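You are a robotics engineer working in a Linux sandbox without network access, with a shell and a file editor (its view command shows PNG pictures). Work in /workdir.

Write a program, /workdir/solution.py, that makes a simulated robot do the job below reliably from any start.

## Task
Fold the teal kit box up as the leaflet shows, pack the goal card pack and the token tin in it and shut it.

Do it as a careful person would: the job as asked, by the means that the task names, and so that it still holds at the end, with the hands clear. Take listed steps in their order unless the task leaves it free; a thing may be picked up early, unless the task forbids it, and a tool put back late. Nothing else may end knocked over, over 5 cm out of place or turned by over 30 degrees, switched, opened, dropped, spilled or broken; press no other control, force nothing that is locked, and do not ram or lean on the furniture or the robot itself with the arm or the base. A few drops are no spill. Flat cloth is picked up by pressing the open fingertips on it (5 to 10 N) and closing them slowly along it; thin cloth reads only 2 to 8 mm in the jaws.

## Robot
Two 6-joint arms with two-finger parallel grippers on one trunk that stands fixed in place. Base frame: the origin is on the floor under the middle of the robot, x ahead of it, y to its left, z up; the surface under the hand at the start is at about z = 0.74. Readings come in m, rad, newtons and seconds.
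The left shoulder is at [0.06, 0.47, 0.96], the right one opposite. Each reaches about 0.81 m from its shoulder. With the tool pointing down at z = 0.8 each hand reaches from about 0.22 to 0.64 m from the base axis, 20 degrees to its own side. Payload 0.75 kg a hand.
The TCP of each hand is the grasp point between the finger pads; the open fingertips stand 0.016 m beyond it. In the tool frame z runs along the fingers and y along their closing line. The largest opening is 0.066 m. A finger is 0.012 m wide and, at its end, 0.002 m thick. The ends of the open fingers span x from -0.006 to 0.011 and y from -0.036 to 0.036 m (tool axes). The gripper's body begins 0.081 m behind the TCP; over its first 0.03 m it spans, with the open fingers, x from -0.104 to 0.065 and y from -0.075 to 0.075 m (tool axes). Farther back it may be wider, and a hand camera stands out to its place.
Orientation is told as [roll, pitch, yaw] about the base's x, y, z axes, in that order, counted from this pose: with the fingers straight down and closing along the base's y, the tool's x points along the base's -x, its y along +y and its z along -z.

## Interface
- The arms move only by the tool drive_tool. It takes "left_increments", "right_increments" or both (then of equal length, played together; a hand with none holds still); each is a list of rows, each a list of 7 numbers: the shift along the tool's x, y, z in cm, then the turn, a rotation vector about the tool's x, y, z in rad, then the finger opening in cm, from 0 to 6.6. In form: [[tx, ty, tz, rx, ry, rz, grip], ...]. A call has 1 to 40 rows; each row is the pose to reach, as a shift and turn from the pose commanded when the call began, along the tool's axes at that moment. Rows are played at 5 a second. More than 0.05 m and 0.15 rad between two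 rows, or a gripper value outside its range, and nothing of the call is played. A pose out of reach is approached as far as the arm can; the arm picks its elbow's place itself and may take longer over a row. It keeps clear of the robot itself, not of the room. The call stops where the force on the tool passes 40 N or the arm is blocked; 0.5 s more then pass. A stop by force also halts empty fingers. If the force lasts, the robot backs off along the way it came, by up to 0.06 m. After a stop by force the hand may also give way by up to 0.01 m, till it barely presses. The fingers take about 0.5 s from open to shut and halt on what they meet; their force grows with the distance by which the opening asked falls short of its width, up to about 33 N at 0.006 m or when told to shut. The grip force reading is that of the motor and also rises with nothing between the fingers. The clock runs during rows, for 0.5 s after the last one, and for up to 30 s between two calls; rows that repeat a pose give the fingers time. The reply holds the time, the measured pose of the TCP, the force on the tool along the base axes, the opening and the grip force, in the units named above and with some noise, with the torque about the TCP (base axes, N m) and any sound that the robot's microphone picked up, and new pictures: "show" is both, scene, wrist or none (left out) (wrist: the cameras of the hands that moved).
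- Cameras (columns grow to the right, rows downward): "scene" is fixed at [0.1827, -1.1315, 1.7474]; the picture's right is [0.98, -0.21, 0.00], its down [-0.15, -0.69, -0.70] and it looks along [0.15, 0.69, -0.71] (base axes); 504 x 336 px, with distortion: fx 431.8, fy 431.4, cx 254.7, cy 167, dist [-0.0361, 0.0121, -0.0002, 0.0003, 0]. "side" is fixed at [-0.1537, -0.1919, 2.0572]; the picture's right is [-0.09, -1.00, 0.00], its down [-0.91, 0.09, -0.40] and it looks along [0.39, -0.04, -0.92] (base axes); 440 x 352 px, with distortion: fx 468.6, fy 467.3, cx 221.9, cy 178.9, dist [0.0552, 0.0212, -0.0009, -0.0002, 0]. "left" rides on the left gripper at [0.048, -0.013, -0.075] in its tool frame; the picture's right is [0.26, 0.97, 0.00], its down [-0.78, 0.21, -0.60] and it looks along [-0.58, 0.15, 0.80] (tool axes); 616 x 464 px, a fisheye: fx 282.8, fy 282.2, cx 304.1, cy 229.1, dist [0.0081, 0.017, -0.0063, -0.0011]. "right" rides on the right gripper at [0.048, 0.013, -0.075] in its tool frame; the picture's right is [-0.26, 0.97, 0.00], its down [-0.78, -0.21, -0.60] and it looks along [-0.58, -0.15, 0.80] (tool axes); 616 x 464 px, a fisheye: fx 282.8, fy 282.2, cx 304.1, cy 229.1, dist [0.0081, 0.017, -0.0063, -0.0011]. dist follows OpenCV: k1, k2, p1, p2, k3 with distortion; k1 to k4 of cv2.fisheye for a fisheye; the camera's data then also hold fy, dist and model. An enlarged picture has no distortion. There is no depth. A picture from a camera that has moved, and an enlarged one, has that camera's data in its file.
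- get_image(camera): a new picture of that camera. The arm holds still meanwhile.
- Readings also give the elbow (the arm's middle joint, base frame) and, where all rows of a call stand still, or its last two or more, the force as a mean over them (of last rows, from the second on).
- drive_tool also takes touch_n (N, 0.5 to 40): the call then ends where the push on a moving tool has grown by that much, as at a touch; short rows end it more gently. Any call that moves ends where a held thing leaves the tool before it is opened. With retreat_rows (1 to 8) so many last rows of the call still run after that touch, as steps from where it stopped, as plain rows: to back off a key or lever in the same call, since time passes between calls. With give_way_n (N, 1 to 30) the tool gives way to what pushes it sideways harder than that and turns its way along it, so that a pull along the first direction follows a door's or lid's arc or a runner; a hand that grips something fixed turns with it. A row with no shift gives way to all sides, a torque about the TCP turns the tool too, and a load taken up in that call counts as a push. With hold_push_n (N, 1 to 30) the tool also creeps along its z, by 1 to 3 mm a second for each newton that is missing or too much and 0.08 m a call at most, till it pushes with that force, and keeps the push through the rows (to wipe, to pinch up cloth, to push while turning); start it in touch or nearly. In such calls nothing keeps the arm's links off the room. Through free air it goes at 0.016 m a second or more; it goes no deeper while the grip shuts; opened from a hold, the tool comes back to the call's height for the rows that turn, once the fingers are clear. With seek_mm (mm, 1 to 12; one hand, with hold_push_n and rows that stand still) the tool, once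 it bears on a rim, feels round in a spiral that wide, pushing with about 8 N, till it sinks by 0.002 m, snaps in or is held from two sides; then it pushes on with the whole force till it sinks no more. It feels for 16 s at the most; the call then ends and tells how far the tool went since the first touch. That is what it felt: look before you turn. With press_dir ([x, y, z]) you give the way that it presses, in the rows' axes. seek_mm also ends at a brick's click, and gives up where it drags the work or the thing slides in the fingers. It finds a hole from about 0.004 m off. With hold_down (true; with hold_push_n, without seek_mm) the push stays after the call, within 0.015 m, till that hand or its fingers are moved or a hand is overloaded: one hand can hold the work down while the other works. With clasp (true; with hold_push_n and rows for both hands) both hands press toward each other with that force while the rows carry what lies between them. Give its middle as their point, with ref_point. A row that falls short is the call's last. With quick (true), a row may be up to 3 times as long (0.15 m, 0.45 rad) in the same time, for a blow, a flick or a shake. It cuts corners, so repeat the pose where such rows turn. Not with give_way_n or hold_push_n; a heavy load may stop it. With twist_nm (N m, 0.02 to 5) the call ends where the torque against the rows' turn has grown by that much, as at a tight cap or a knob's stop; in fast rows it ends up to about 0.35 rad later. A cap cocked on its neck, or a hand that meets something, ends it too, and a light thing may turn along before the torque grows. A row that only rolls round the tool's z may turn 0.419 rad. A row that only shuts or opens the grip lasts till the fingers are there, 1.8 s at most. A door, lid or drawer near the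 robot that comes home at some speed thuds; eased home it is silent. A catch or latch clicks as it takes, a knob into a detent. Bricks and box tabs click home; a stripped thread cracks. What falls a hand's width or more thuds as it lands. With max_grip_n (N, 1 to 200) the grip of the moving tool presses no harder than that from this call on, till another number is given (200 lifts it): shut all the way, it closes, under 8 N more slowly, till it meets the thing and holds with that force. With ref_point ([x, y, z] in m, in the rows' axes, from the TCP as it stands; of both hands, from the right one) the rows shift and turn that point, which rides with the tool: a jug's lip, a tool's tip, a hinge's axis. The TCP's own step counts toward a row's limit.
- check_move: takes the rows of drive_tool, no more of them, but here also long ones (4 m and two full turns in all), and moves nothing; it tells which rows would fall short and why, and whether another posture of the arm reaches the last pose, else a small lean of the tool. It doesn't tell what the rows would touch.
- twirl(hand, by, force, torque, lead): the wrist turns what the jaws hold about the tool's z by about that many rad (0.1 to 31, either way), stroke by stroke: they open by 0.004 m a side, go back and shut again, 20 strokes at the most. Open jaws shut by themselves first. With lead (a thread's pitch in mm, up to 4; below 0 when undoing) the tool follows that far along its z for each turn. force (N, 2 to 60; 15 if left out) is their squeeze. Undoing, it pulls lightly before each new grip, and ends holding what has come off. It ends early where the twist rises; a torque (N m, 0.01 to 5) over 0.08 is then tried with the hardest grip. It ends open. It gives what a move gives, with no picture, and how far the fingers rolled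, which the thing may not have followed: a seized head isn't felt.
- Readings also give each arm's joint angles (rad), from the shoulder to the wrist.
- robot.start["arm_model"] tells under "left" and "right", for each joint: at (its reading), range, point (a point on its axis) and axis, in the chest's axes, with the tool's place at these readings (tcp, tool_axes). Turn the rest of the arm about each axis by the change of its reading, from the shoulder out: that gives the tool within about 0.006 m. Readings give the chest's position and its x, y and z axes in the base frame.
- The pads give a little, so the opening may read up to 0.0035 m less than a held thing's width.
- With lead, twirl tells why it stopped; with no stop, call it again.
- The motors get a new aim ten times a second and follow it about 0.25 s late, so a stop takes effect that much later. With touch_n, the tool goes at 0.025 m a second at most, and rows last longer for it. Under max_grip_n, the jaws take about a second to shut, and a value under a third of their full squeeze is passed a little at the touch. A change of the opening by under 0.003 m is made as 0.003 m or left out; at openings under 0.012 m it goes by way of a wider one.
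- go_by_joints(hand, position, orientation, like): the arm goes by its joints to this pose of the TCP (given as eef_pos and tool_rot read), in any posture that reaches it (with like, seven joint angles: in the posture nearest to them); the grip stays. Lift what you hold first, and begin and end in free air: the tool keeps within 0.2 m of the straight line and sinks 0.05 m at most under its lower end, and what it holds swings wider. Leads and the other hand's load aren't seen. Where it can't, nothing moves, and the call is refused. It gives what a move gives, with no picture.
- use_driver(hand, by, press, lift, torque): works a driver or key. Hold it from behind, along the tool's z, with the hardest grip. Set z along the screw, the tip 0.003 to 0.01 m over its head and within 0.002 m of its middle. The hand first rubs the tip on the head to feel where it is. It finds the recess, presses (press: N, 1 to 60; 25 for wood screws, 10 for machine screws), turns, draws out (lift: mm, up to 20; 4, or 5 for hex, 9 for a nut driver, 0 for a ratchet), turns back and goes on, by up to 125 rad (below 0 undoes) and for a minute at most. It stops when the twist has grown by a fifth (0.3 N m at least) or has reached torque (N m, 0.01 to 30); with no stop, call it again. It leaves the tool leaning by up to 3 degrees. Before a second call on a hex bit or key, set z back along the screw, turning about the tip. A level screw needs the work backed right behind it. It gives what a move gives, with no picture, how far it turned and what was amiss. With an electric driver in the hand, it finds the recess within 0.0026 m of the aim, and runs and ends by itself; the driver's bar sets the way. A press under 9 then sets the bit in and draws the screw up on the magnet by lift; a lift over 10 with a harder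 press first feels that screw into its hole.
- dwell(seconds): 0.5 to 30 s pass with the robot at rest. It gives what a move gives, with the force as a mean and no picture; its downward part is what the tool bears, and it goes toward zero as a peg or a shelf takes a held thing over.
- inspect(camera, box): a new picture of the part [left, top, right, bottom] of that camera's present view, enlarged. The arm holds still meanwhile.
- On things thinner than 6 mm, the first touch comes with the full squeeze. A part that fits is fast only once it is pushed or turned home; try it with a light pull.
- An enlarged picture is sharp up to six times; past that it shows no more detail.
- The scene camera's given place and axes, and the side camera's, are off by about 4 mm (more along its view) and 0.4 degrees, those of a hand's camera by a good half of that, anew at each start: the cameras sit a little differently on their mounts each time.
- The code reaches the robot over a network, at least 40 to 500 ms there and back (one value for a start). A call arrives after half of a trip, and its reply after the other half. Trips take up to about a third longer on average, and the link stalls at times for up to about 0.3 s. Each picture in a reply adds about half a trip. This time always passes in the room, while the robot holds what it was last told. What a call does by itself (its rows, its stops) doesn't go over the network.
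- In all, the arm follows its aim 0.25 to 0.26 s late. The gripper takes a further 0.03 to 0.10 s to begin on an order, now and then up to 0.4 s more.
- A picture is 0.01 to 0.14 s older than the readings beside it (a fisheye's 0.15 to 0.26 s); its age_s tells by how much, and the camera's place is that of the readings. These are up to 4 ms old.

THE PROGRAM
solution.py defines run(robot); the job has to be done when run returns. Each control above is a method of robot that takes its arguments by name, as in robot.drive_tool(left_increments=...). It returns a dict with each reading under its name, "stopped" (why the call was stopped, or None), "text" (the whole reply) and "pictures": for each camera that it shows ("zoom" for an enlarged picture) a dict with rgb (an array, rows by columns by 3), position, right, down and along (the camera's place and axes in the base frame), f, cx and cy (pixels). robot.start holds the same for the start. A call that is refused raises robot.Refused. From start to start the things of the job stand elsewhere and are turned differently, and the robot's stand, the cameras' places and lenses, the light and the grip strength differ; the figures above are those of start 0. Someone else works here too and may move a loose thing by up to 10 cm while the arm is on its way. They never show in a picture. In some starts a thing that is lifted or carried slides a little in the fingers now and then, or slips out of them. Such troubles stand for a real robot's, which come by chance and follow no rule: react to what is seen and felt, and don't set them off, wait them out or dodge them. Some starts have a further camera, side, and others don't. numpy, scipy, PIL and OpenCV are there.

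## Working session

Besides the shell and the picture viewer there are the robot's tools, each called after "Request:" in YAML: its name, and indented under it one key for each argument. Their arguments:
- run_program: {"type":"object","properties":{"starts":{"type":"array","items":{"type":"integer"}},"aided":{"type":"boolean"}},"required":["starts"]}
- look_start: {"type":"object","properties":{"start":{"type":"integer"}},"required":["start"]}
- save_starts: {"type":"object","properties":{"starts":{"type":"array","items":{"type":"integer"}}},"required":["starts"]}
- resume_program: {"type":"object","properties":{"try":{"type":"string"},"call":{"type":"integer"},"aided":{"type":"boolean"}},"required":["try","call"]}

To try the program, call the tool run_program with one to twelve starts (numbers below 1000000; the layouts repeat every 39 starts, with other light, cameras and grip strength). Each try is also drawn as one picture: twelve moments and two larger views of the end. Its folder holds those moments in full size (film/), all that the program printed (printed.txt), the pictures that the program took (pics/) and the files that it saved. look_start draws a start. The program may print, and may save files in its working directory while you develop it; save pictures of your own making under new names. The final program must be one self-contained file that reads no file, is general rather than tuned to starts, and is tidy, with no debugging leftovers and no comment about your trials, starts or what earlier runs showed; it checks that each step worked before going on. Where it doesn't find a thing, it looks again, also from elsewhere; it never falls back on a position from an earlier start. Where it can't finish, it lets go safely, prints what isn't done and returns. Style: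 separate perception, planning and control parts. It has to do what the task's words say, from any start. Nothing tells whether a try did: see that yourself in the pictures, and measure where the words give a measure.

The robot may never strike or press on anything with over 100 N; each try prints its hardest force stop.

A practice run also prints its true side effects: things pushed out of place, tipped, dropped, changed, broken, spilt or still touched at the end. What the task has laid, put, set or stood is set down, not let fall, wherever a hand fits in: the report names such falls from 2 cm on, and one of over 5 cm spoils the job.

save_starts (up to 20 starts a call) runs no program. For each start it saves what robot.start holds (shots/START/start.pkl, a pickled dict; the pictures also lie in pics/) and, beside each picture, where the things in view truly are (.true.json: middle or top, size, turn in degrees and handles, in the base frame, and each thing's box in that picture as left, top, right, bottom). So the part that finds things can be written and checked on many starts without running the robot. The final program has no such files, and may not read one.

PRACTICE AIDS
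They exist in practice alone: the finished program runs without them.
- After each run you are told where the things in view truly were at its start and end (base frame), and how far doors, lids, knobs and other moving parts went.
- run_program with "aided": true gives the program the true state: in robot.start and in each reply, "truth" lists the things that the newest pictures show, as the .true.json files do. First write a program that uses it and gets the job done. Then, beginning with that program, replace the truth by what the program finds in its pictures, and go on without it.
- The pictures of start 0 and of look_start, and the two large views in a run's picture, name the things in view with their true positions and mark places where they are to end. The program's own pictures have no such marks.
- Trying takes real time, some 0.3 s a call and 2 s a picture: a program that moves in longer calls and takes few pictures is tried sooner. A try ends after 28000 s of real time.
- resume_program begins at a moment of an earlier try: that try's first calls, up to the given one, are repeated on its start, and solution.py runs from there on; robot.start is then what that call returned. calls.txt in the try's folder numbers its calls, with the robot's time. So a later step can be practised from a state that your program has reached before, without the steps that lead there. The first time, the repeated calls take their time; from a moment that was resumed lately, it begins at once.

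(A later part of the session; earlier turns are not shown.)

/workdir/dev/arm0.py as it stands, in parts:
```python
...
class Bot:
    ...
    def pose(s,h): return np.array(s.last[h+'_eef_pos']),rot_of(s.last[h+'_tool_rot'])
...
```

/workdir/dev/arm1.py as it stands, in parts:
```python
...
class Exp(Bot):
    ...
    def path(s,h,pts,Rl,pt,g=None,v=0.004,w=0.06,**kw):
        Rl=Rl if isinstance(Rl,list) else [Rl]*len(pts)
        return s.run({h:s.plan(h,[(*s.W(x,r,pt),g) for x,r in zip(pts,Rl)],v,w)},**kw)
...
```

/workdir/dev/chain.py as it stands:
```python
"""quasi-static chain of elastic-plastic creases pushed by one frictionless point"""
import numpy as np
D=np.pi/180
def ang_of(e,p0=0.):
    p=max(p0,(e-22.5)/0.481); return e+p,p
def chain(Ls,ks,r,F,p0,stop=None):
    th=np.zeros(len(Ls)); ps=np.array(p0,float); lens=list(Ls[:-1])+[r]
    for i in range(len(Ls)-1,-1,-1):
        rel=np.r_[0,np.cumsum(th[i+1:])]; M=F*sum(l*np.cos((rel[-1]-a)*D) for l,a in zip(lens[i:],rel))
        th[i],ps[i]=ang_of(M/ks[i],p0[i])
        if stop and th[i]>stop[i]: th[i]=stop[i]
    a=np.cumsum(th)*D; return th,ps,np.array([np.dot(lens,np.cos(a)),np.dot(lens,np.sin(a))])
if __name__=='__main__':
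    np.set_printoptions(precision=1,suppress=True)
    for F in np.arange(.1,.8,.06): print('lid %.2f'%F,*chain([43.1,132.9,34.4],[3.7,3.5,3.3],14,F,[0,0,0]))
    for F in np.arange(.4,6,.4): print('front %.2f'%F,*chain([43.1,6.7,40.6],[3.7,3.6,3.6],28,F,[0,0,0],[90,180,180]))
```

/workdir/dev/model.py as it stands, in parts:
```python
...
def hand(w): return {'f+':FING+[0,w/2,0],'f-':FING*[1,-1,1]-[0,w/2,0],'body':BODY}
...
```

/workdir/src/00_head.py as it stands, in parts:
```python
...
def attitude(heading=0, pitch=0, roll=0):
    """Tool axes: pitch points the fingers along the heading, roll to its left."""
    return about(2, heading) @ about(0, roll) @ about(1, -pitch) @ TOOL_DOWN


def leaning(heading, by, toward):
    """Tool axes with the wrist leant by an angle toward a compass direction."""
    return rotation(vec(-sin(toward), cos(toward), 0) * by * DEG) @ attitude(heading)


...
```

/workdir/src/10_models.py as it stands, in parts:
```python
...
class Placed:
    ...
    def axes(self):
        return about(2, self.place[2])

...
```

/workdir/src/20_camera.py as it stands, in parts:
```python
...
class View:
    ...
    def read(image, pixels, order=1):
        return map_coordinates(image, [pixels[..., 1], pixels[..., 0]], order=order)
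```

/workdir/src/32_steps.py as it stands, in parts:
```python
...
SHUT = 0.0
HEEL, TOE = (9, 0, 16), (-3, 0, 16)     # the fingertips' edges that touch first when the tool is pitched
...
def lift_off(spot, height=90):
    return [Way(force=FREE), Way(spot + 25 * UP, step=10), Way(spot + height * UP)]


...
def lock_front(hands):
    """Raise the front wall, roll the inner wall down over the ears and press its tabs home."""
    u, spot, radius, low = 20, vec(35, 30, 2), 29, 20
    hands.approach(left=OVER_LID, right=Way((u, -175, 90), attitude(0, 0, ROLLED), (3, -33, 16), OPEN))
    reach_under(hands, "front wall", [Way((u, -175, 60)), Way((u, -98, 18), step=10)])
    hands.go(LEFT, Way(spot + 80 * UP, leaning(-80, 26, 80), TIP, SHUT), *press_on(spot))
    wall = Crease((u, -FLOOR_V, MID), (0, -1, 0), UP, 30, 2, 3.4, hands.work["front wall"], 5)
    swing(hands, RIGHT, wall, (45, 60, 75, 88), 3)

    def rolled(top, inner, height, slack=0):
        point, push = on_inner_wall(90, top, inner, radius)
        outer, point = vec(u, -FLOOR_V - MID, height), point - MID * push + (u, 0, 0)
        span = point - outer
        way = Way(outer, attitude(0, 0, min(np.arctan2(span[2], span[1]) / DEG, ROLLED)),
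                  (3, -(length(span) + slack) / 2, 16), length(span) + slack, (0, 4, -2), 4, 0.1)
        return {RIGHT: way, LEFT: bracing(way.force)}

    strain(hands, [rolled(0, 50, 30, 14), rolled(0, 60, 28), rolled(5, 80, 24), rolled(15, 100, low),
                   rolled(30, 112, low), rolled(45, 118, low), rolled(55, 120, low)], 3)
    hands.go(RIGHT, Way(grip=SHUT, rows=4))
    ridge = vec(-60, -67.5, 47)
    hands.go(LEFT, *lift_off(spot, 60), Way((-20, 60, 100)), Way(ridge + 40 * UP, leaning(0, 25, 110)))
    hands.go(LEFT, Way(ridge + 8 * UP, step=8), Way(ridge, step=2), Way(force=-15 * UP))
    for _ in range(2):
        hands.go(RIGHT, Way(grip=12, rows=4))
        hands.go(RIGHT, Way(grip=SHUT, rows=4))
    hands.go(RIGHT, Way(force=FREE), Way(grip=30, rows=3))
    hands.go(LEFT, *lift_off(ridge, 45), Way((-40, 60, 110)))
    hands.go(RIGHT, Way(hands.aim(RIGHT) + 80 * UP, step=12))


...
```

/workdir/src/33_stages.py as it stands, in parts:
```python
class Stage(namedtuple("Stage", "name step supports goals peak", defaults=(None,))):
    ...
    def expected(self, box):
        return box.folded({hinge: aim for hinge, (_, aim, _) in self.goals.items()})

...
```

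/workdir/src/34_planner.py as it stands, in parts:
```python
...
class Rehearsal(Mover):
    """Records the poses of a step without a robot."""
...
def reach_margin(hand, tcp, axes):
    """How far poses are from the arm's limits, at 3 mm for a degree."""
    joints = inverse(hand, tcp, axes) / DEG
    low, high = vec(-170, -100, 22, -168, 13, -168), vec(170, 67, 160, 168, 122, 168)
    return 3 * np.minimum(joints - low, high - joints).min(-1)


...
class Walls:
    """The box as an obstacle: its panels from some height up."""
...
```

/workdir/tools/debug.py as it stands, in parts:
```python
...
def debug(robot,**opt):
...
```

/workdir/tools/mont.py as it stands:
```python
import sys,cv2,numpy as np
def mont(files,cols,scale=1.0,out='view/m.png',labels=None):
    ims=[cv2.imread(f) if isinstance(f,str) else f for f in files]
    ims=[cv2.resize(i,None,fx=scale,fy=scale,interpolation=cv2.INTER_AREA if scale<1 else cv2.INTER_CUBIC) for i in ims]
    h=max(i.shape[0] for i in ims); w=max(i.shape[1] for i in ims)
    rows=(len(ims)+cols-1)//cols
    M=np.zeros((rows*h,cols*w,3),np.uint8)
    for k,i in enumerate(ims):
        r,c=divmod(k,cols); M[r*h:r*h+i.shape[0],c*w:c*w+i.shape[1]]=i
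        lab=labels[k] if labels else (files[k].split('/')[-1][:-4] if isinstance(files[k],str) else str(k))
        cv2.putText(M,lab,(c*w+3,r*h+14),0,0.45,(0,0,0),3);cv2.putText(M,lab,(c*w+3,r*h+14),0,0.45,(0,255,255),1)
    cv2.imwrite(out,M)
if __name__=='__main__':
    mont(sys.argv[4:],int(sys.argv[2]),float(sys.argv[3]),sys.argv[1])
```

```bash
cd /workdir; cat tools/debug.py tools/lib.py tools/marks.py tools/last.sh; ls tools; nproc
```

```text
exec(open('/workdir/tools/lib.py').read())
import copy,traceback,types
OPT=dict(truth_angles=False,stop=99,verbose=(),resume=None,first=None)
SHORT={'front wall':'fw','wall top':'wt','inner wall':'iw','back wall':'bw','lid':'lid','flap':'flap','far side':'Fs','near side':'Ns','far front ear':'Ffe','near front ear':'Nfe','far back ear':'Fbe','near back ear':'Nbe','far wing':'Fw','near wing':'Nw'}
def tname(h): return 'teal kit box '+h.replace('far','right').replace('near','left').replace('wing','lid wing').replace('flap','lid flap')
I=lambda a: ' '.join('%d'%round(x) for x in a)
class Spy:
    def __init__(s,r): s.r=r; s.start=r.start; s.Refused=r.Refused; s.T={}; s.age={}; s.n=0; s.t=r.start['t']; s.note(r.start)
    def note(s,r):
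        s.t=r.get('t',s.t)
        for t in r.get('truth',[]): s.T[t['name']]=t; s.age[t['name']]=s.t
        if r.get('heard'): print('   heard',s.t,str(r['heard'])[:80])
        return r
    def __getattr__(s,k):
        def f(**a): s.n+=1; return s.note(getattr(s.r,k)(**a))
        return f
    def angle(s,h,fresh=3): n=tname(h); return s.T[n]['now'] if n in s.T and s.t-s.age[n]<fresh else None
    def angles(s,hs,fresh=3): return ' '.join('%s=%s'%(SHORT[h],'?' if s.angle(h,fresh) is None else round(s.angle(h,fresh))) for h in hs)
    def box(s): b=s.T.get('teal kit box'); return '(%s z%d t%d)'%(I(place_of(b)),b['centre'][2]*1000-741,b['tilt']) if b else ''
_photograph,_look,_fold,_slide_box,_shift,_survey,_play,_track,_pack=Job.photograph,Job.look,Job.fold,Job.slide_box,Job.shift_thing,Job.survey,Hands.play,track_box,Job.pack
LOG=[]; PICS=[]
def photograph(s,ways): P=_photograph(s,ways); PICS.extend(P); return P
def track_box(views,guess,loose=(),*a,**k):
    R=JOB.hands.robot; true={h:R.angle(h,6) for h in HINGES}
    LOG.append(dict(t=R.t,pics=PICS[-len(views):],guess=guess.state.copy(),loose=list(loose),true=true,T=copy.deepcopy(R.T),before=JOB.box.state.copy())); del PICS[:-8]
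    fit=_track(views,guess,loose,*a,**k); b=fit.box
    bad=['%s=%d/%d'%(SHORT[h],b[h],true[h]) if true[h] is not None else '%s=%d'%(SHORT[h],b[h]) for h in HINGES if h in loose or (true[h] is not None and abs(true[h]-b[h])>6)]
    print('  %.0f see (%s) moved (%s) true%s'%(R.t,I(b.place),I(b.place-guess.place),R.box()),*bad,'n%d'%fit.matched.sum())
    if OPT['truth_angles']:
        b=b.folded({h:guess[h] if a is None else a for h,a in true.items()}); fit=fit_box(views,b,np.r_[20,20,8,np.full(len(HINGES),.3)],(6,4,3,2))
    return fit
def mark(s,name):
    R=s.hands.robot; st=dict(box=s.box.state.copy(),room=tuple(s.room),things={n:(t.place,t.base) for n,t in s.things.items()},finished=s.finished,
        cal={h:vars(c) for h,c in s.calibrations.items()},arms={h:{k:v for k,v in vars(a).items() if k!='calibration'} for h,a in s.hands.arms.items()},pose={h:tuple(p) for h,p in s.hands.pose.items()},extra={k:getattr(s,k) for k in getattr(s,'KEEP',())})
    MARKS[round(R.t,2)]=(name,copy.deepcopy(st)); save()
def save(): pickle.dump(MARKS,open('marks.pkl','wb')); pickle.dump((LOG,{h:vars(c) for h,c in JOB.calibrations.items()}),open('looks.pkl','wb'))
def restore(s,st):
    s.box=Box(st['box']); s.room=Room(*st['room']); s.finished=st['finished']; s.planner=Planner(s.room); vars(s).update(st['extra'])
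    for n,(p,b) in st['things'].items(): s.things[n]=s.things[n].moved(p,b)
    for h in HANDS: vars(s.calibrations[h]).update(st['cal'][h]); vars(s.hands.arms[h]).update(st['arms'][h]); s.hands.pose[h]=Pose(*st['pose'][h])
class Enough(Exception): pass
def staged(f):
    def g(s,stages):
        mark(s,'%d %s'%(s.finished,stages[0].name))
        if s.finished>=OPT['stop']: raise Enough
        print('%d %s'%(s.finished,stages[0].name)); f(s,stages)
    return g
_act=Stage.act
def act(s,hands,more=0):
    if isinstance(hands,Hands): mark(JOB,'%d act'%JOB.finished); print('  act m%d more %d'%(JOB.planner.margin(s,JOB.box.place,JOB.loose_things()),more)); hands.verbose=list(s.goals)+OPT.get('watch',[]) if JOB.finished in OPT['verbose'] else None
    try: return _act(s,hands,more)
    finally: hands.verbose=None
def play(s,paths,**o):
    v=getattr(s,'verbose',None)
    try: _play(s,paths,**o)
    finally:
        if v:
            R=s.robot; R.get_image(camera=OPT.get('camera',RIGHT)); b=R.T.get('teal kit box')
            print('    %.1f'%R.t,*['%s(%s)e(%s)w%d'%(h[0],I(s.aim(h)),I(s.tip(h)-s.aim(h)),s.width(h)) for h in paths],R.angles(v,.1),R.box())
def slide_box(s,place): print('  slide to (%s)'%I(place)); _slide_box(s,place)
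def shift_thing(s,x):
    mark(s,'%d shift'%s.finished); print('  %s %s %s p%d (%s)>(%s) m%d'%(x.thing.name,x.hold.hand,'grip' if x.hold.grips else 'press',tilt(x.hold),I(x.thing.place),I(x.place),x.margin)); _shift(s,x)
    t=s.things[x.thing.name]; T=s.hands.robot.T.get(t.name); print('   now (%s) own (%s)'%(I(t.place),I(s.box.to_own(t.origin))),'true (%s) z%d'%(I(place_of(T)),T['centre'][2]*1000-749) if T else '')
def survey(s): _survey(s); print('%.0f room'%s.hands.robot.t,I(s.room),'box',I(s.box.place),s.hands.robot.box(),*['(%s)'%I(t.place) for t in s.things.values()])
Job.photograph,Job.fold,Job.pack,Job.slide_box,Job.shift_thing,Job.survey,Hands.play,Stage.act=photograph,staged(_fold),staged(_pack),slide_box,shift_thing,survey,play,act
def debug(robot,**opt):
    global JOB,MARKS
    OPT.update(opt); sys.stdout=open('out.txt','w',buffering=1); R=Spy(robot); MARKS={}; t0=time.time()
    if R.t>1:
        M=pickle.load(open('/workdir/runs/%s/marks.pkl'%OPT['resume'],'rb')); k=min(M,key=lambda t:abs(t-R.t)); assert abs(k-R.t)<.6,(k,R.t)
        R.start=dict(R.start,pictures=start(0)['pictures']); JOB=Job(R); restore(JOB,M[k][1]); MARKS={t:v for t,v in M.items() if t<=k}
    else: JOB=Job(R)
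    try: (OPT['first'] or Job.work)(JOB); print('DONE')
    except Enough: pass
    except Exception: print(traceback.format_exc()[-700:])
    save(); print('t %.0f wall %.0f cpu %.0f calls %d'%(R.t,time.time()-t0,time.process_time(),R.n))
import glob,sys,pickle,json,os,time
for _f in sorted(glob.glob('/workdir/src/[0-8]*.py')): exec(compile(open(_f).read(),_f,'exec'))
np.set_printoptions(precision=1,suppress=True,linewidth=190)
sys.path.insert(0,'/workdir/tools')
from mont import mont
def start(n): return pickle.load(open('/workdir/shots/%d/start.pkl'%n,'rb'))
def truth0(n):
    T={}
    for f in glob.glob('/workdir/shots/%d/pics/*.true.json'%n):
        for t in json.load(open(f))['things']: T[t['name']]=t
    return T
def overlay(view,box,reach=2,base=None):
    im=np.clip(view.rgb[...,::-1],0,255).astype(np.uint8).copy() if base is None else base
    im[view.known<.5]=im[view.known<.5]//2+np.array([40,0,40],np.uint8)
    _,_,px,n=visible_edges(view,box); o,f=find_edges(view,px,n,reach)
    for p,a,b in zip(px,o,f): cv2.circle(im,tuple(np.round(p*8).astype(int).tolist()),8,(0,255,0) if b and abs(a)<1 else (0,255,255) if b else (0,0,255),-1,cv2.LINE_AA,3)
    return im
LAY=[(640,225),(650,245),(645,225),(670,280),(600,280),(590,285),(705,210),(700,180),(595,290),(595,345),(600,280),(690,220),(730,270),(650,210),(645,340),(650,275),(595,335),(700,220),(700,140),(645,335)]
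def room0(n): f,e=LAY[n]; return Room(f,e,f-215,e-480)
def place_of(t): return vec(*np.array(t['centre'][:2])*1000,t['yaw'])
def things0(n): T=truth0(n); return [t.moved(place_of(T[t.name])) for t in(PACK,TIN)]
import sys,pickle,re,glob
d=sorted(glob.glob('/workdir/runs/*'))[-1] if len(sys.argv)<2 else '/workdir/runs/'+sys.argv[1]
L=[(int(m.group(1)),float(m.group(2))) for m in(re.match(r'\s*(\d+)\D.*?([\d.]+) s',l) for l in open(d+'/calls.txt')) if m]
print(d.split('/')[-1],'; '.join('%s: %d'%(n,min(L[::-1],key=lambda c:abs(c[1]-t))[0]) for t,(n,_) in pickle.load(open(d+'/marks.pkl','rb')).items()))
#!/bin/bash
d=$(ls -d /workdir/runs/* | tail -1); cat $d/out.txt; tail -5 $d/printed.txt
__pycache__
an4.py
an4b.py
clear.py
corner.py
debug.py
dry.py
fake.py
holder.py
last.sh
lay.py
lib.py
marks.py
mont.py
top.py
2
```

```bash
cd /workdir; ls dev; wc -l dev/*.py; grep -n "^def " dev/steps.py; cat tools/clear.py; ls runs | tail -3; head -5 runs/047*/calls.txt
```

```text
__pycache__
arm0.py
arm1.py
arm2.py
base.py
chain.py
flatfit.py
model.py
state.pkl
steps.py
steps_old.py
   50 dev/arm0.py
   81 dev/arm1.py
  112 dev/arm2.py
   48 dev/base.py
   16 dev/chain.py
   48 dev/flatfit.py
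   50 dev/model.py
  310 dev/steps.py
   39 dev/steps_old.py
  754 total
3:def rel(b,c,yaw):
6:def drag(b,c,yaw,F=8,pl=(0,35),pr=(0,-110)):
16:def el(th): return th if th<22.5 else 22.5+0.325*(th-22.5)
17:def precrease(b,top=72):
26:def rock(b,u=0):
30:def swing(b,h,P,e0,e1,r,rho,k,angles,S,back,zmin=0):
43:def side(b,s,top=158,r=32):
53:def lean(head,by,az): return rv(np.array([-np.sin(az*D),np.cos(az*D),0])*by*D)@att(head)
55:def ear(b,s,f,top=145,r=30,z=30,sa=84):
69:def ears(b):
75:def follow(b,h,steps,S,lim=6):
82:def fchain(th0,th1,th2,r):
86:def front1(b):
97:def front2(b,r=29,r2=30):
112:def front3(b):
122:def front4(b):
132:def front5(b,u=-68):
147:def carry(b,c,yaw):
155:def liddown(b,u):
158:def lidup(b,u):
161:def wing(b,s,top,r=26,V=218,hold=0):
171:def flap(b,top,r=26,hold=0):
181:def lchain(a,c,s,off=2.5):
185:def backup(b,s=95):
192:def shut(b,s=95):
201:def reear(b,s,top=168,r=34,z=28):
210:def backup(b,s=116):
217:def shut(b,s=105):
226:def tophold(b):
228:def bwall(a,r,off=1.35):
230:def backup(b,s=100,r=36):
242:def shut(b,r=32):
250:def backup(b,s=100,r=33):
260:def shut1(b,s=45):
266:def tuck(b,s=45):
282:def span(c,F,gap=0,v=3):
286:def shut2(b,s=58):
292:def both(b,ways,res,lim=4,gain=.7):
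296:def tuck(b):
"""dry run of all stages with the dense hand model: hand-hand and body-box clearances"""
exec(open('/workdir/tools/lib.py').read()); exec(open('/workdir/tools/fake.py').read())
sys.path.insert(0,'/workdir/dev'); import model
n=int(sys.argv[1]); only=list(map(int,sys.argv[2:])); R=Fake(n); J=Job(R); H=J.hands; J.room=room0(n); P=Planner(J.room); box=Box(place_of(truth0(n)['teal kit box']))
for h in HANDS: H.reset(h)
H.missing=lambda h: np.zeros(3); H.tip=H.aim; _play=H.play; worst={}
def play(paths,**o):
    cnt=max(map(len,paths.values())); W=Walls(box).tree if box.outline()[:,2].max()>750 else None
    for i in sorted({*range(0,cnt,2),cnt-1}):
        ps={h:paths[h][min(i,len(paths[h])-1)] if h in paths else H.pose[h] for h in HANDS}
        X={h:{k:v@p.axes.T+p.tcp for k,v in model.hand(p.grip).items()} for h,p in ps.items()}; A={h:np.vstack(list(x.values()))[::2] for h,x in X.items()}
        d={'hands':cKDTree(A[LEFT]).query(A[RIGHT],distance_upper_bound=40)[0].min()}
        for h in paths:
            d[h[0]+'-room']=J.room.clearance(A[h]).min()+12; d[h[0]+'-table']=X[h]['body'][:,2].min()-TABLE
            if W: d[h[0]+'-box']=W.query(X[h]['body'],distance_upper_bound=40)[0].min()
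        for k,v in d.items():
            if v<min(15,worst.get(k,(99,))[0]): worst[k]=(round(v),R.n-n0,i)
    _play(paths,**o)
H.play=play
for i,st in enumerate(STAGES):
    worst={}; n0=R.n; t=R.t
    if not P.suits(st,box.place,[]): box=box.moved(P.station(STAGES[i:],box,[]))
    if st.goals and(not only or i in only):
        H.work=GROUND; H.travel(**nodding(box,-9)); H.travel(**nodding(box,9)); n0=R.n; H.work=box; st.act(H); box=st.expected(box); H.work=GROUND; H.travel(**nodding(box,-9))
        print(i,st.name,box.place,'%.0fs'%(R.t-t),worst)
    box=st.expected(box)
047_start5
047_start6
047_start9
==> runs/047_start0/calls.txt <==
1 1.6 s go_by_joints
2 2.7 s go_by_joints
3 4.1 s drive_tool
4 9.0 s drive_tool
5 13.1 s drive_tool

==> runs/047_start12/calls.txt <==
1 1.2 s go_by_joints
2 3.9 s go_by_joints
3 5.5 s drive_tool
4 10.4 s drive_tool
5 14.4 s drive_tool

==> runs/047_start15/calls.txt <==
1 1.0 s go_by_joints
2 1.9 s go_by_joints
3 3.3 s drive_tool
4 8.5 s drive_tool
5 12.6 s drive_tool

==> runs/047_start16/calls.txt <==
1 1.6 s go_by_joints
2 3.1 s go_by_joints
3 4.8 s drive_tool
4 10.8 s drive_tool
5 15.6 s drive_tool

==> runs/047_start18/calls.txt <==
1 2.0 s go_by_joints
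2 3.4 s go_by_joints
3 4.9 s drive_tool
4 10.2 s drive_tool
5 14.3 s drive_tool

==> runs/047_start2/calls.txt <==
1 1.2 s go_by_joints
2 2.5 s go_by_joints
3 4.1 s drive_tool
4 9.8 s drive_tool
5 14.4 s drive_tool

==> runs/047_start5/calls.txt <==
1 1.2 s go_by_joints
2 2.6 s go_by_joints
3 4.3 s drive_tool
4 10.3 s drive_tool
5 15.0 s drive_tool

==> runs/047_start6/calls.txt <==
1 1.4 s go_by_joints
2 2.6 s go_by_joints
3 4.0 s drive_tool
4 9.0 s drive_tool
5 13.0 s drive_tool
```

View /workdir/start0/pics/000_scene.png

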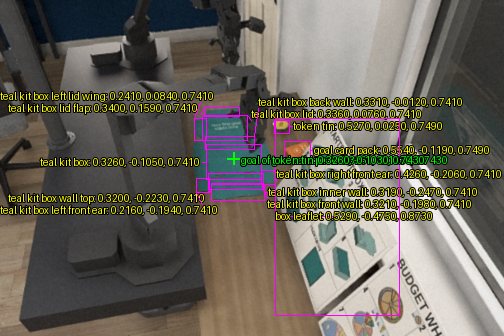

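```bash
cd /workdir; sed -n 53,146p dev/steps.py; cat dev/model.py | head -50
```

```text
def lean(head,by,az): return rv(np.array([-np.sin(az*D),np.cos(az*D),0])*by*D)@att(head)
HOLD={(1,-1):((-40,55),lean(0,20,90)),(-1,-1):((-30,95),lean(-45,22,80)),(1,1):((0,-130),lean(0,28,-90)),(-1,1):((0,-130),lean(0,28,-90))}
def ear(b,s,f,top=145,r=30,z=30,sa=84):
    """f=-1 front, +1 back"""
    h=Rt if f<0 else L; o=OTHER[h]; head=-90*s*f
    name=('right' if s>0 else 'left')+(' front ear' if f<0 else ' back ear'); S=lambda t: b.st(t,(L,Rt),name,name.split()[0]+' side'); b.setbox()
    a=np.array([s*np.cos(sa*D),0,np.sin(sa*D)]); H=np.array([s*84,f*68.2,1.35])+a*z
    at=lambda t: H+rv(a*s*f*t*D)@[0,f*r,0]; way=lambda t,**k: W(at(t),att(head+s*f*t),v=6,w=0.12,**k)
    hold=np.array([*HOLD[s,f][0],2.]); mid=b.aim(h)*0+at(0)+[0,0,60]
    b.go(o,W(hold+[0,0,80],HOLD[s,f][1],(3,0,16),0,w=0.13),W(hold+[0,0,10],v=15),W(hold,v=4),W(F=(0,0,-PRESS)))
    b.go(h,W(mid,att(0),(3,0,10),30,w=0.13),W(mid,att(head),w=0.13),W(at(0)+[0,0,20]),W(at(0),v=8),W()); b.pic(h); S('held')
    b.go(h,W(g=0,n=4)); S('pinch %.1f'%(b.last[h+'_width']*1000))
    for ts in((15,30,45),(60,75,90),(105,120,135,top)): b.go(h,*map(way,ts)); S('%d %.1f'%(ts[-1],b.last[h+'_width']*1000))
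    b.pic(h); S('top'); b.angles[name]=76
    b.go(h,*map(way,(125,105,82)),W(g=20,n=3),W(at(82)+[0,0,70],v=12)); b.pic(h); S('free')
    b.go(o,W(F=(0,0,0)),W(hold+[0,0,80],v=12)); S('done')
def ears(b):
    for f in(-1,1):
        for s in(1,-1): ear(b,s,f); b.mark('ear%d%d'%(s,f))
        if f<0: b.go(Rt,W((0,-150,100),att(0),w=0.13))
FH=np.array([35,30,2.]); FA=lean(-80,26,80)
FN=('front wall','wall top','inner wall','right front ear','left front ear','right side')
def follow(b,h,steps,S,lim=6):
    """steps: (tag, W) with model forces; trims the load between them"""
    res=np.zeros(3)
    for tag,w in steps:
        w.F=np.array(w.F,float)+res
        b.move(**{h:[w],OTHER[h]:[W(F=(-.5*w.F[0],-.5*w.F[1],-PRESS))]}); S('%s w%.0f res %s'%(tag,b.last[h+'_width']*1000,res))
        res+=0.6*b.missing(h); res*=min(1,lim/(np.linalg.norm(res)+1e-9))
def fchain(th0,th1,th2,r):
    d=lambda a: np.array([0,-np.cos(a*D),np.sin(a*D)]); psi=th0+th1+th2
    return np.array([0,-71.6,1.35])+43.1*d(th0)+6.7*d(th0+th1)+r*d(psi), np.array([0,np.sin(psi*D),np.cos(psi*D)])
MY=120
def front1(b):
    S=lambda t: b.st(t,(L,Rt),*FN); b.setbox(); P=(3,-33,16); A=att(0,0,57); down,up=rock(b)
    b.move(left=down,right=[W((0,-170,110),att(0,0,20),P,66,w=0.13),W((0,-205,70),A,w=0.13)]); S('rocked'); b.angles.update(rock=13,lid=18)
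    b.go(Rt,W((0,-200,38),v=12),W((0,-141,28),v=10)); b.pic('right'); S('in'); b.angles.update(rock=0,lid=23)
    b.go(L,*up,W((0,170,130))); S('rest')
    b.go(Rt,*[W((0,-141,28),A,(3,-w/2,16),w) for w in(55,44,33,22,12)],W((0,-141,28),A,(3,-1,16),0,n=4)); S('pinch %.1f'%(b.last['right_width']*1000))
    def way(a,c,d,f=1): return W(fchain(a,c,d,19.6)[0],att(0,0,90-a-c-d),(3,0,16),F=(0,0,-f*MY/43),v=4,w=0.1)
    for k in((8,28,16),(3,50,20),(2,75,22),(2,95,22)): b.go(Rt,way(*k)); S(str(k))
    b.pic('right'); S('top')
    b.go(Rt,way(2,75,12,.5),way(2,52,4,0),W(g=30,n=3)); S('open')
    b.go(Rt,W(b.aim(Rt)+[0,-25,40],v=10)); b.pic('right'); S('free')
def front2(b,r=29,r2=30):
    S=lambda t: b.st(t,(L,Rt),*FN); b.setbox(); P=(3,-33,16); A=att(0,0,57); down,up=rock(b)
    b.move(left=down,right=[W((0,-175,110),A,P,66,w=0.13),W((0,-175,70))]); S('rocked'); b.angles.update(rock=13,lid=18)
    b.go(Rt,W((0,-98,18),v=10)); b.pic('right'); S('in'); b.angles.update(rock=0,lid=23)
    b.go(L,*up,W(FH+[0,0,80],FA,(3,0,16),0,w=0.13),W(FH+[0,0,28],v=12),W(FH,v=4),W(F=(0,0,-PRESS))); S('held')
    hinge=np.array([0,-71.6,1.35])
    def wall(t): e=np.array([0,-np.cos(t*D),np.sin(t*D)]); n=np.array([0,np.sin(t*D),np.cos(t*D)]); return hinge+r2*e-2*n,n
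    follow(b,Rt,[('up %d'%t,W(wall(t)[0],F=wall(t)[1]*3.4*el(t)/r2,v=4)) for t in(45,60,75,88)],S,3); b.pic('right')
    def way(th1,th2,z2):
        c,n=fchain(90,th1,th2,r); c=c-1.35*n; f2=np.array([0,-73,z2]); d=c-f2; tau=np.arctan2(d[2],d[1])/D
        F=min(MY,3.6*max(0,th2-54))/r*n; arm=c-hinge; F=F+[0,max(0,MY+20-(F[1]*arm[2]-F[2]*arm[1]))/z2,0]
        return W((c+f2)/2,att(0,0,tau),(3,0,16),np.linalg.norm(d),F=F,v=4,w=0.1)
    w=way(0,50,30); w.g=58; w.at=w.at+w.R[:,1]*(58-44)/2
    steps=[('over',w)]+[(str(k),way(*k)) for k in((0,60,30),(3,75,30))]
    follow(b,Rt,steps,S,3); b.pic('right')
def front3(b):
    S=lambda t: b.st(t+' w%.1f f%.1f'%(b.last['right_width']*1000,b.last['right_finger_force']),(L,Rt),*FN,'left side')
    b.angles.update({'front wall':90,'wall top':90,'inner wall':90})
    for v,z,tau,F in((-59,40,32,6),(-59,34,22,8),(-60,28,14,10),(-62,22,8,10),(-65,17,4,10),(-68,13,0,10)):
        b.move(right=[W((0,v,z),att(0,0,tau),g=0,F=(0,1,-F),v=2,w=0.05)],left=[W(F=(0,0,-PRESS))],max_grip_n=4); S(str(z))
    b.pic('right'); b.mark('f3')
    for n in(10,20): b.go(Rt,W(g=0,n=6),max_grip_n=n); S('squeeze %d'%n)
    b.pic('right')
    b.move(right=[W(F=(0,0,0)),W(g=30,n=4)],left=[W(F=(0,0,-PRESS))],max_grip_n=200); S('open'); b.pic('right')
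    b.move(right=[W(b.aim(Rt)+[0,0,80],v=12)],left=[W(F=(0,0,0)),W(FH+[0,0,80],v=12)]); b.pic('right'); S('done')
def front4(b):
    S=lambda t: b.st(t+' w%.1f f%.1f'%(b.last['right_width']*1000,b.last['right_finger_force']),(L,Rt),*FN,'left side')
    for n in(20,25,33,33):
        r=b.go(Rt,W(g=0,n=6),max_grip_n=n); S('squeeze %d'%n)
        b.go(Rt,W(g=r['right_width']*1000+6,n=3)); S('ease')
    b.pic('right')
    b.go(Rt,W(g=0,n=6),max_grip_n=33); S('squeeze'); b.mark('f5')
    b.go(Rt,W(F=(0,0,-22))); S('down')
    b.move(right=[W(F=(0,0,0)),W(g=30,n=4)],left=[W(F=(0,0,-PRESS))],max_grip_n=200); S('open'); b.pic('right')
    b.move(right=[W(b.aim(Rt)+[0,0,80],v=12)],left=[W(F=(0,0,0)),W(FH+[0,0,80],v=12)]); b.pic('right'); S('done')
def front5(b,u=-68):
    S=lambda t: b.st(t+' w%.1f f%.1f'%(b.last['right_width']*1000,b.last['right_finger_force']),(L,Rt),*FN,'left side')
    b.angles.update({'front wall':90,'wall top':90,'inner wall':90})
    A=lean(-90,25,180); P=(3,0,16); b.go(L,W(F=(0,0,0)),W(FH+[0,10,60],v=12),W((0,100,90)),W((u,100,95),A,P,0,w=0.12)); b.go(Rt,W(g=12,n=3)); b.go(Rt,W((-9,-68,6),lean(0,20,0),F=(0,0,0),n=3)); b.go(Rt,W(g=0,n=5),max_grip_n=25); S('leant')
    b.move(left=[W((u,-68,75)),W((u,-68,54),v=8)]); b.pic('left'); S('above')
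    b.go(L,W((u,-68,47),v=2),W(F=(0,0,-6))); S('6')
    b.go(Rt,W(g=0,n=5),max_grip_n=12); S('grip 12')
    b.go(L,W((u,-68,45),F=(0,0,-12))); S('12')
    b.go(Rt,W(g=12,n=4)); S('ease')
    b.go(Rt,W(g=0,n=5),max_grip_n=20); S('grip 20')
    b.go(L,W(F=(0,0,-20))); S('20'); b.pic('left')
    b.go(Rt,W(g=30,n=4),max_grip_n=200); S('open')
    b.go(L,W(F=(0,0,0)),W((u,-68,85),v=10),W((u,40,100))); S('off')
    b.go(Rt,W((-9,-68,90),v=12)); b.pic('right'); S('done')
TRAY={'left side':88,'right side':88,'front wall':90,'wall top':90,'inner wall':90,**{a+' front ear':90 for a in('left','right')},**{a+' back ear':74 for a in('left','right')}}
from base import *
from scipy.spatial import cKDTree
HT=1.35
def _mir(P): return [(-u,v) for u,v in P[::-1]]
def _sym(P): return P+_mir(P)
# name: parent, hinge point (u,v), outward direction, outline (mm, flat, counter-clockwise)
PAN={'floor':(None,None,None,_sym([(84,-71.6),(84,71.6)])),
 'front wall':('floor',(0,-71.6),(0,-1),_sym([(84,-114.7),(84,-71.6)])),
 'wall top':('front wall',(0,-114.7),(0,-1),_sym([(81.5,-121.4),(81.5,-114.7)])),
 'inner wall':('wall top',(0,-121.4),(0,-1),_sym([(78.5,-162),(81.5,-121.4)])),
 'back wall':('floor',(0,71.6),(0,1),_sym([(84,71.6),(84,114.7)])),
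 'lid':('back wall',(0,114.7),(0,1),_sym([(79.7,114.7),(79.7,247.6)])),
 'lid flap':('lid',(0,247.6),(0,1),_sym([(74.5,247.6),(63,282)]))}
for n,s in(('right',1),('left',-1)):
    f=(lambda P:P) if s>0 else _mir
    PAN[n+' side']=('floor',(84*s,0),(s,0),f([(84,-68.2),(127.2,-68.2),(127.2,68.2),(84,68.2)]))
    PAN[n+' front ear']=(n+' side',(0,-68.2),(0,-1),f([(86.8,-123.5),(115,-123.5),(125,-107),(125,-68.2),(86.8,-68.2)]))
    PAN[n+' back ear']=(n+' side',(0,68.2),(0,1),f([(86.8,68.2),(125,68.2),(125,100),(115,117.5),(86.8,117.5)]))
    PAN[n+' lid wing']=('lid',(79.6*s,0),(s,0),f([(79.6,120.5),(88,123),(98,131),(108,144),(114.5,158),(114.5,227),(79.6,240.5)]))
def frames(ang):
    Q=Rx(-ang.get('rock',0)*D); p=np.array([0,114.7,0]); T={'floor':(Q,p-Q@p)}
    for n,(par,hp,o,_) in PAN.items():
        if par:
            R,t=T[par]; Q=rv(np.array([o[1],-o[0],0.])*ang.get(n,0)*D); p=np.array([*hp,HT]); T[n]=(R@Q,t+R@(p-Q@p))
    return T
def _hull(A,B,n=3.):
    A,B=np.array(A,float),np.array(B,float); out=[]
    for t in np.linspace(0,1,int(np.linalg.norm(A.mean(0)-B.mean(0))/n)+2):
        P=A+(B-A)*t
        for i in range(4):
            a,b=P[i],P[(i+1)%4]; k=int(np.linalg.norm(a-b)/n)+1; out+=[a+(b-a)*j/k for j in range(k)]
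    return np.array(out)
def _q(x0,x1,y0,y1,z): return [(x0,y0,z),(x1,y0,z),(x1,y1,z),(x0,y1,z)]
FING=np.vstack([_hull(_q(-3,9,0,2,16),_q(-26,30,6,25,-48)),_hull(_q(-26,30,6,25,-48),_q(-19,19,7,25,-74),5)])
BODY=np.vstack([_hull(_q(-15,21,-75,75,-74),_q(-15,21,-75,75,-98),6),_hull(_q(43,65,-24,24,-70),_q(20,65,-24,24,-92),6),_hull(_q(-40,13,-25,25,-86),_q(-40,13,-25,25,-133),8),_hull(_q(-110,-95,-25,25,-97),_q(-110,-40,-25,25,-137),8),_hull(_q(-33,33,-33,33,-133),_q(-33,33,-33,33,-220),10)])
def hand(w): return {'f+':FING+[0,w/2,0],'f-':FING*[1,-1,1]-[0,w/2,0],'body':BODY}
def pdist(X,T,n):
    R,t=T[n]; Y=(X-t)@R; P=np.array(PAN[n][3],float); E=np.roll(P,-1,0)-P; N=np.c_[E[:,1],-E[:,0]]/np.linalg.norm(E,axis=1)[:,None]
    d=(Y[:,:2]@N.T-(P*N).sum(1)).max(1); z=np.abs(Y[:,2]-HT)-HT
    return np.where((d<0)&(z<0),np.maximum(d,z),np.hypot(np.maximum(d,0),np.maximum(z,0))).min()
def draw(ang,hands,view,size=420,scale=0.9,ctr=(0,40,50)):
    """orthographic sketch; view=(azimuth, elevation); hands: list of (p mm, R, w) in the box frame"""
    a,e=view[0]*D,view[1]*D; d=np.array([np.cos(a)*np.cos(e),np.sin(a)*np.cos(e),np.sin(e)]); r=np.array([-np.sin(a),np.cos(a),0]); up=np.cross(d,r)
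    px=lambda X: np.round(np.c_[(X-ctr)@r,-(X-ctr)@up]*scale+size/2).astype(np.int32)
    im=np.full((size,size,3),255,np.uint8); T=frames(ang)
    for n,(R,t) in T.items():
        P=np.c_[PAN[n][3],np.full(len(PAN[n][3]),HT)]@R.T+t; cv2.polylines(im,[px(P)],True,(130,130,0),1,cv2.LINE_AA)
    for (p,R,w),c in zip(hands,((0,0,200),(200,0,0))):
        q=px(np.vstack(list(hand(w).values()))@R.T+p); ok=((q>=0)&(q<size)).all(1); im[q[ok,1],q[ok,0]]=c
    return im
```

```bash
cd /workdir; cat > /tmp/a.py <<'E'
exec(open('/workdir/tools/lib.py').read())
sys.path.insert(0,'/workdir/dev'); import model
R=Rehearsal(Box()); lock_front(R)
pr=[p for p in R.poses[RIGHT] if p.grip==0][-1]; print(pr.tcp-(0,0,740),pr.axes)
H=lambda p,w:np.vstack(list(model.hand(w).values()))@p[1].T+p[0]
T=cKDTree(H(pr,12)); out=[]
for u in(-60,-45,-30):
  for head in(0,-45,-90,-135):
    for by in(15,25,35):
      for to in(90,120,150,180):
        A=leaning(head,by,to); tcp=vec(u,-67.5,787)-A@TIP
        d=min(T.query(H((tcp+(0,0,z),A),0))[0].min() for z in(0,40))
        m=[reach_margin(LEFT,tcp+(x,y,0),A) for x,y in((330,-100),(330,0),(400,50))]
        cl=(H((tcp,A),0)[:,0]+330)[H((tcp,A),0)[:,2]<853].min()-170
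        out.append((round(d),u,head,by,to,np.round(m),round(cl)))
for u in(-60,-45,-30):
  for o in sorted([o for o in out if o[1]==u],key=lambda o:-o[0]+o[3]*.6)[:7]: print(o)
E
python3 /tmp/a.py
```

```text
[ 23.  -66.9  35.7] [[-1.  0.  0.]
 [ 0.  1. -0.]
 [ 0. -0. -1.]]
(18, -60, -90, 25, 180, array([-32.,  43.,  60.]), -12)
(20, -60, -90, 35, 180, array([-34.,  41.,  60.]), -27)
(13, -60, -90, 25, 150, array([-32.,  68.,  74.]), -8)
(19, -60, -90, 35, 150, array([ 8., 73., 48.]), -23)
(12, -60, -135, 25, 180, array([-32.,  43.,  61.]), -36)
(17, -60, 0, 35, 180, array([-34.,  43.,  62.]), -13)
(11, -60, -45, 25, 180, array([-32.,  43.,  61.]), -2)
(1, -45, 0, 15, 90, array([-32.,  60.,  65.]), 88)
(1, -45, 0, 15, 120, array([-32.,  63.,  70.]), 80)
(1, -45, 0, 15, 180, array([-32.,  38.,  53.]), 72)
(1, -45, -45, 15, 150, array([-32.,  54.,  65.]), 37)
(1, -45, -45, 15, 180, array([-32.,  37.,  52.]), 63)
(1, -45, -90, 15, 150, array([-32.,  54.,  65.]), 74)
(1, -45, -135, 15, 120, array([-32.,  62.,  70.]), 69)
(1, -30, 0, 15, 90, array([-32.,  56.,  60.]), 103)
(1, -30, 0, 15, 150, array([-32.,  52.,  62.]), 89)
(1, -30, -45, 15, 90, array([-32.,  55.,  59.]), 93)
(1, -30, -45, 15, 120, array([-32.,  58.,  65.]), 85)
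(1, -30, -90, 15, 90, array([-32.,  55.,  59.]), 105)
(0, -30, 0, 15, 120, array([-32.,  59.,  65.]), 95)
(0, -30, 0, 15, 180, array([-32.,  34.,  48.]), 87)
```

```bash
cd /workdir; sed -i 's/u, spot, radius, low = 20, vec(35, 30, 2), 29, 20/u, spot, radius, low = 42, vec(35, 30, 2), 29, 20/' src/32_steps.py; sed -i 's/for u in(-60,-45,-30):/for u in(-62,):/; s/for by in(15,25,35)/for by in(15,25,35,45)/; s/for to in(90,120,150,180)/for to in(90,110,130,150,180)/; s/\[:7\]/[:16]/; s/-o\[0\]+o\[3\]\*.6/-min(o[0],25)+o[3]*.2-min(o[6],20)*.3/' /tmp/a.py; python3 /tmp/a.py
```

```text
[ 45.  -66.9  35.7] [[-1.  0.  0.]
 [ 0.  1. -0.]
 [ 0. -0. -1.]]
(22, -62, -45, 15, 180, array([-32.,  41.,  56.]), 46)
(22, -62, -90, 15, 180, array([-32.,  40.,  56.]), 55)
(20, -62, -135, 15, 180, array([-32.,  41.,  57.]), 44)
(19, -62, -90, 15, 150, array([-32.,  57.,  69.]), 57)
(28, -62, -45, 25, 150, array([-32.,  69.,  74.]), 5)
(24, -62, -135, 25, 130, array([12., 65., 50.]), 8)
(18, -62, -45, 15, 150, array([-32.,  58.,  70.]), 20)
(28, -62, -135, 25, 150, array([-32.,  69.,  73.]), 0)
(26, -62, -135, 45, 110, array([ -4., -28.,  -8.]), 11)
(31, -62, -45, 35, 130, array([33., 26.,  5.]), 4)
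(16, -62, -135, 15, 150, array([-32.,  58.,  70.]), 46)
(35, -62, -45, 25, 180, array([-32.,  44.,  61.]), -4)
(21, -62, -135, 35, 110, array([41.,  2.,  3.]), 14)
(15, -62, -90, 15, 130, array([-32.,  64.,  74.]), 61)
(32, -62, -135, 35, 130, array([33., 26.,  5.]), -1)
(28, -62, -90, 25, 150, array([-32.,  68.,  74.]), -10)
```

```bash
cd /workdir; python3 - <<'E'
import re
p='src/32_steps.py'; s=open(p).read()
s=s.replace("ridge = vec(-60, -67.5, 47)","ridge = vec(-62, -67.5, 47)")
s=s.replace("Way((-20, 60, 100)), Way(ridge + 40 * UP, leaning(0, 25, 110)))","Way((-62, 60, 90), leaning(-90, 16, 170)), Way(ridge + 30 * UP))")
s=s.replace("""hands.go(LEFT, *lift_off(ridge, 45), Way((-40, 60, 110)))""","""hands.go(LEFT, *lift_off(ridge, 35), Way((-62, 60, 110)))""")
open(p,'w').write(s)
E
python3 tools/clear.py 0 8
cat > solution.py <<'E'
exec(open('/workdir/tools/debug.py').read())
def run(robot): debug(robot, truth_angles=True, verbose=(3,8), stop=9)
E
```

```text
8 lock the front wall [376.  38. -12.] 56s {'hands': (2, 13, 2)}
```

```bash
cd /workdir; cat > /tmp/b.py <<'E'
exec(open('/workdir/tools/lib.py').read())
sys.path.insert(0,'/workdir/dev'); import model
class Q(Rehearsal):
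    def play(s,paths,**_):
        cnt=max(map(len,paths.values())); w=(99,)
        for i in range(cnt):
            ps={h:paths[h][min(i,len(paths[h])-1)] if h in paths else s.pose[h] for h in HANDS}
            A={h:np.vstack(list(model.hand(p.grip).values()))@p.axes.T+p.tcp for h,p in ps.items()}
            d=cKDTree(A[LEFT]).query(A[RIGHT],distance_upper_bound=40)[0]
            if d.min()<w[0]: w=(round(d.min()),i,cnt,A[RIGHT][d.argmin()]-(0,0,740))
        super().play(paths); s.n=getattr(s,'n',0)+1
        if w[0]<20: print(s.n,w,s.aim(LEFT),s.aim(RIGHT))
STAGES[int(sys.argv[1])].act(Q(Box()))
E
python3 /tmp/b.py 8
```

```text
14 (2, 2, 3, array([ 39.4, -26.3, 151.9])) [35. 30.  2.] [ 42.  -72.9  20. ]
15 (2, 1, 3, array([ 44.6, -11.5, 148.1])) [35. 30.  2.] [ 42.  -72.9  20. ]
16 (8, 0, 2, array([ 60. ,  -6.9, 136.5])) [35. 30.  2.] [ 42.  -72.9  20. ]
17 (8, 0, 4, array([ 40.3, -28. , 167.1])) [35. 30.  2.] [ 42.  -72.9  20. ]
18 (1, 9, 21, array([ 21.4, -24.9, 234.7])) [-62.  -67.5  77. ] [ 42.  -72.9  20. ]
```

```bash
cd /workdir; cat > /tmp/a.py <<'E'
exec(open('/workdir/tools/lib.py').read())
sys.path.insert(0,'/workdir/dev'); import model
R=Rehearsal(Box()); lock_front(R)
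H=lambda p,w:np.vstack(list(model.hand(w).values()))[::3]@p[1].T+p[0]
box=Box()
for s in STAGES[:8]: box=s.expected(box)
W=Walls(box).tree
ps=[p for p in R.poses[RIGHT] if p.tcp[1]>-90 and p.tcp[2]<800][::4]
T=cKDTree(np.vstack([H(p,p.grip) for p in ps])); out=[]
for u in(-20,0,20):
 for v in(15,30):
  for head,by,g in[(-90,b,g) for b in(15,25,32) for g in(0,30,50)]+[(-70,28,0),(-50,28,0),(-110,28,0),(0,20,0),(-30,25,0)]:
        A=leaning(head,by,90); tcp=vec(u,v,742)-A@HEEL; X=H((tcp,A),g)
        d=T.query(X,distance_upper_bound=40)[0].min(); w=W.query(X,distance_upper_bound=40)[0].min()
        out.append((round(min(d,40)),round(min(w,40)),u,v,head,by,g))
for o in sorted(out,key=lambda o:-min(o[0],1.5*o[1]))[:24]: print(o)
E
python3 /tmp/a.py
```

```text
(22, 17, 0, 30, -110, 28, 0)
(22, 17, 0, 30, -30, 25, 0)
(18, 18, 0, 30, -90, 32, 0)
(15, 17, -20, 15, 0, 20, 0)
(20, 8, -20, 30, 0, 20, 0)
(12, 25, 0, 15, -30, 25, 0)
(12, 21, 0, 30, -50, 28, 0)
(14, 8, 20, 30, -30, 25, 0)
(11, 12, 20, 15, -50, 28, 0)
(19, 7, 20, 30, -50, 28, 0)
(12, 7, 20, 30, -110, 28, 0)
(10, 10, -20, 30, -50, 28, 0)
(9, 6, -20, 15, -90, 32, 0)
(9, 24, 0, 15, -110, 28, 0)
(9, 16, 20, 15, -30, 25, 0)
(8, 13, -20, 30, -90, 15, 0)
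(8, 10, -20, 30, -90, 15, 30)
(8, 9, -20, 30, -90, 15, 50)
(8, 7, -20, 30, -70, 28, 0)
(8, 11, -20, 30, -30, 25, 0)
(10, 5, -20, 30, -90, 25, 0)
(20, 5, -20, 30, -110, 28, 0)
(7, 24, -20, 15, -90, 15, 0)
(7, 21, -20, 15, -90, 15, 30)
```

```bash
cd /workdir; python3 - <<'E'
p='src/32_steps.py'; s=open(p).read()
s=s.replace("42, vec(35, 30, 2), 29, 20","42, vec(0, 30, 2), 29, 20")
s=s.replace("Way(spot + 80 * UP, leaning(-80, 26, 80), TIP, SHUT)","Way(spot + 80 * UP, attitude(-90, 31), HEEL, SHUT)")
s=s.replace("Way((-62, 60, 90), leaning(-90, 16, 170)), Way(ridge + 30 * UP))","Way((-62, 60, 80), leaning(-90, 18, 170), TIP), Way(ridge + 30 * UP))")
open(p,'w').write(s)
E
python3 /tmp/b.py 8; python3 tools/clear.py 0 8
```

```text
14 (15, 2, 3, array([ 24. , -27.8, 156.4])) [ 0. 30.  2.] [ 42.  -72.9  20. ]
15 (9, 1, 3, array([ 24. , -11.5, 148.1])) [ 0. 30.  2.] [ 42.  -72.9  20. ]
16 (16, 1, 2, array([ 12. , -28. , 167.1])) [ 0. 30.  2.] [ 42.  -72.9  20. ]
17 (16, 3, 4, array([ 12. , -28. , 167.1])) [ 0. 30.  2.] [ 42.  -72.9  20. ]
18 (9, 8, 21, array([ 12. , -25.4, 225.1])) [-62.  -67.5  77. ] [ 42.  -72.9  20. ]
8 lock the front wall [376.  38. -12.] 56s {'hands': (13, 14, 0)}
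```

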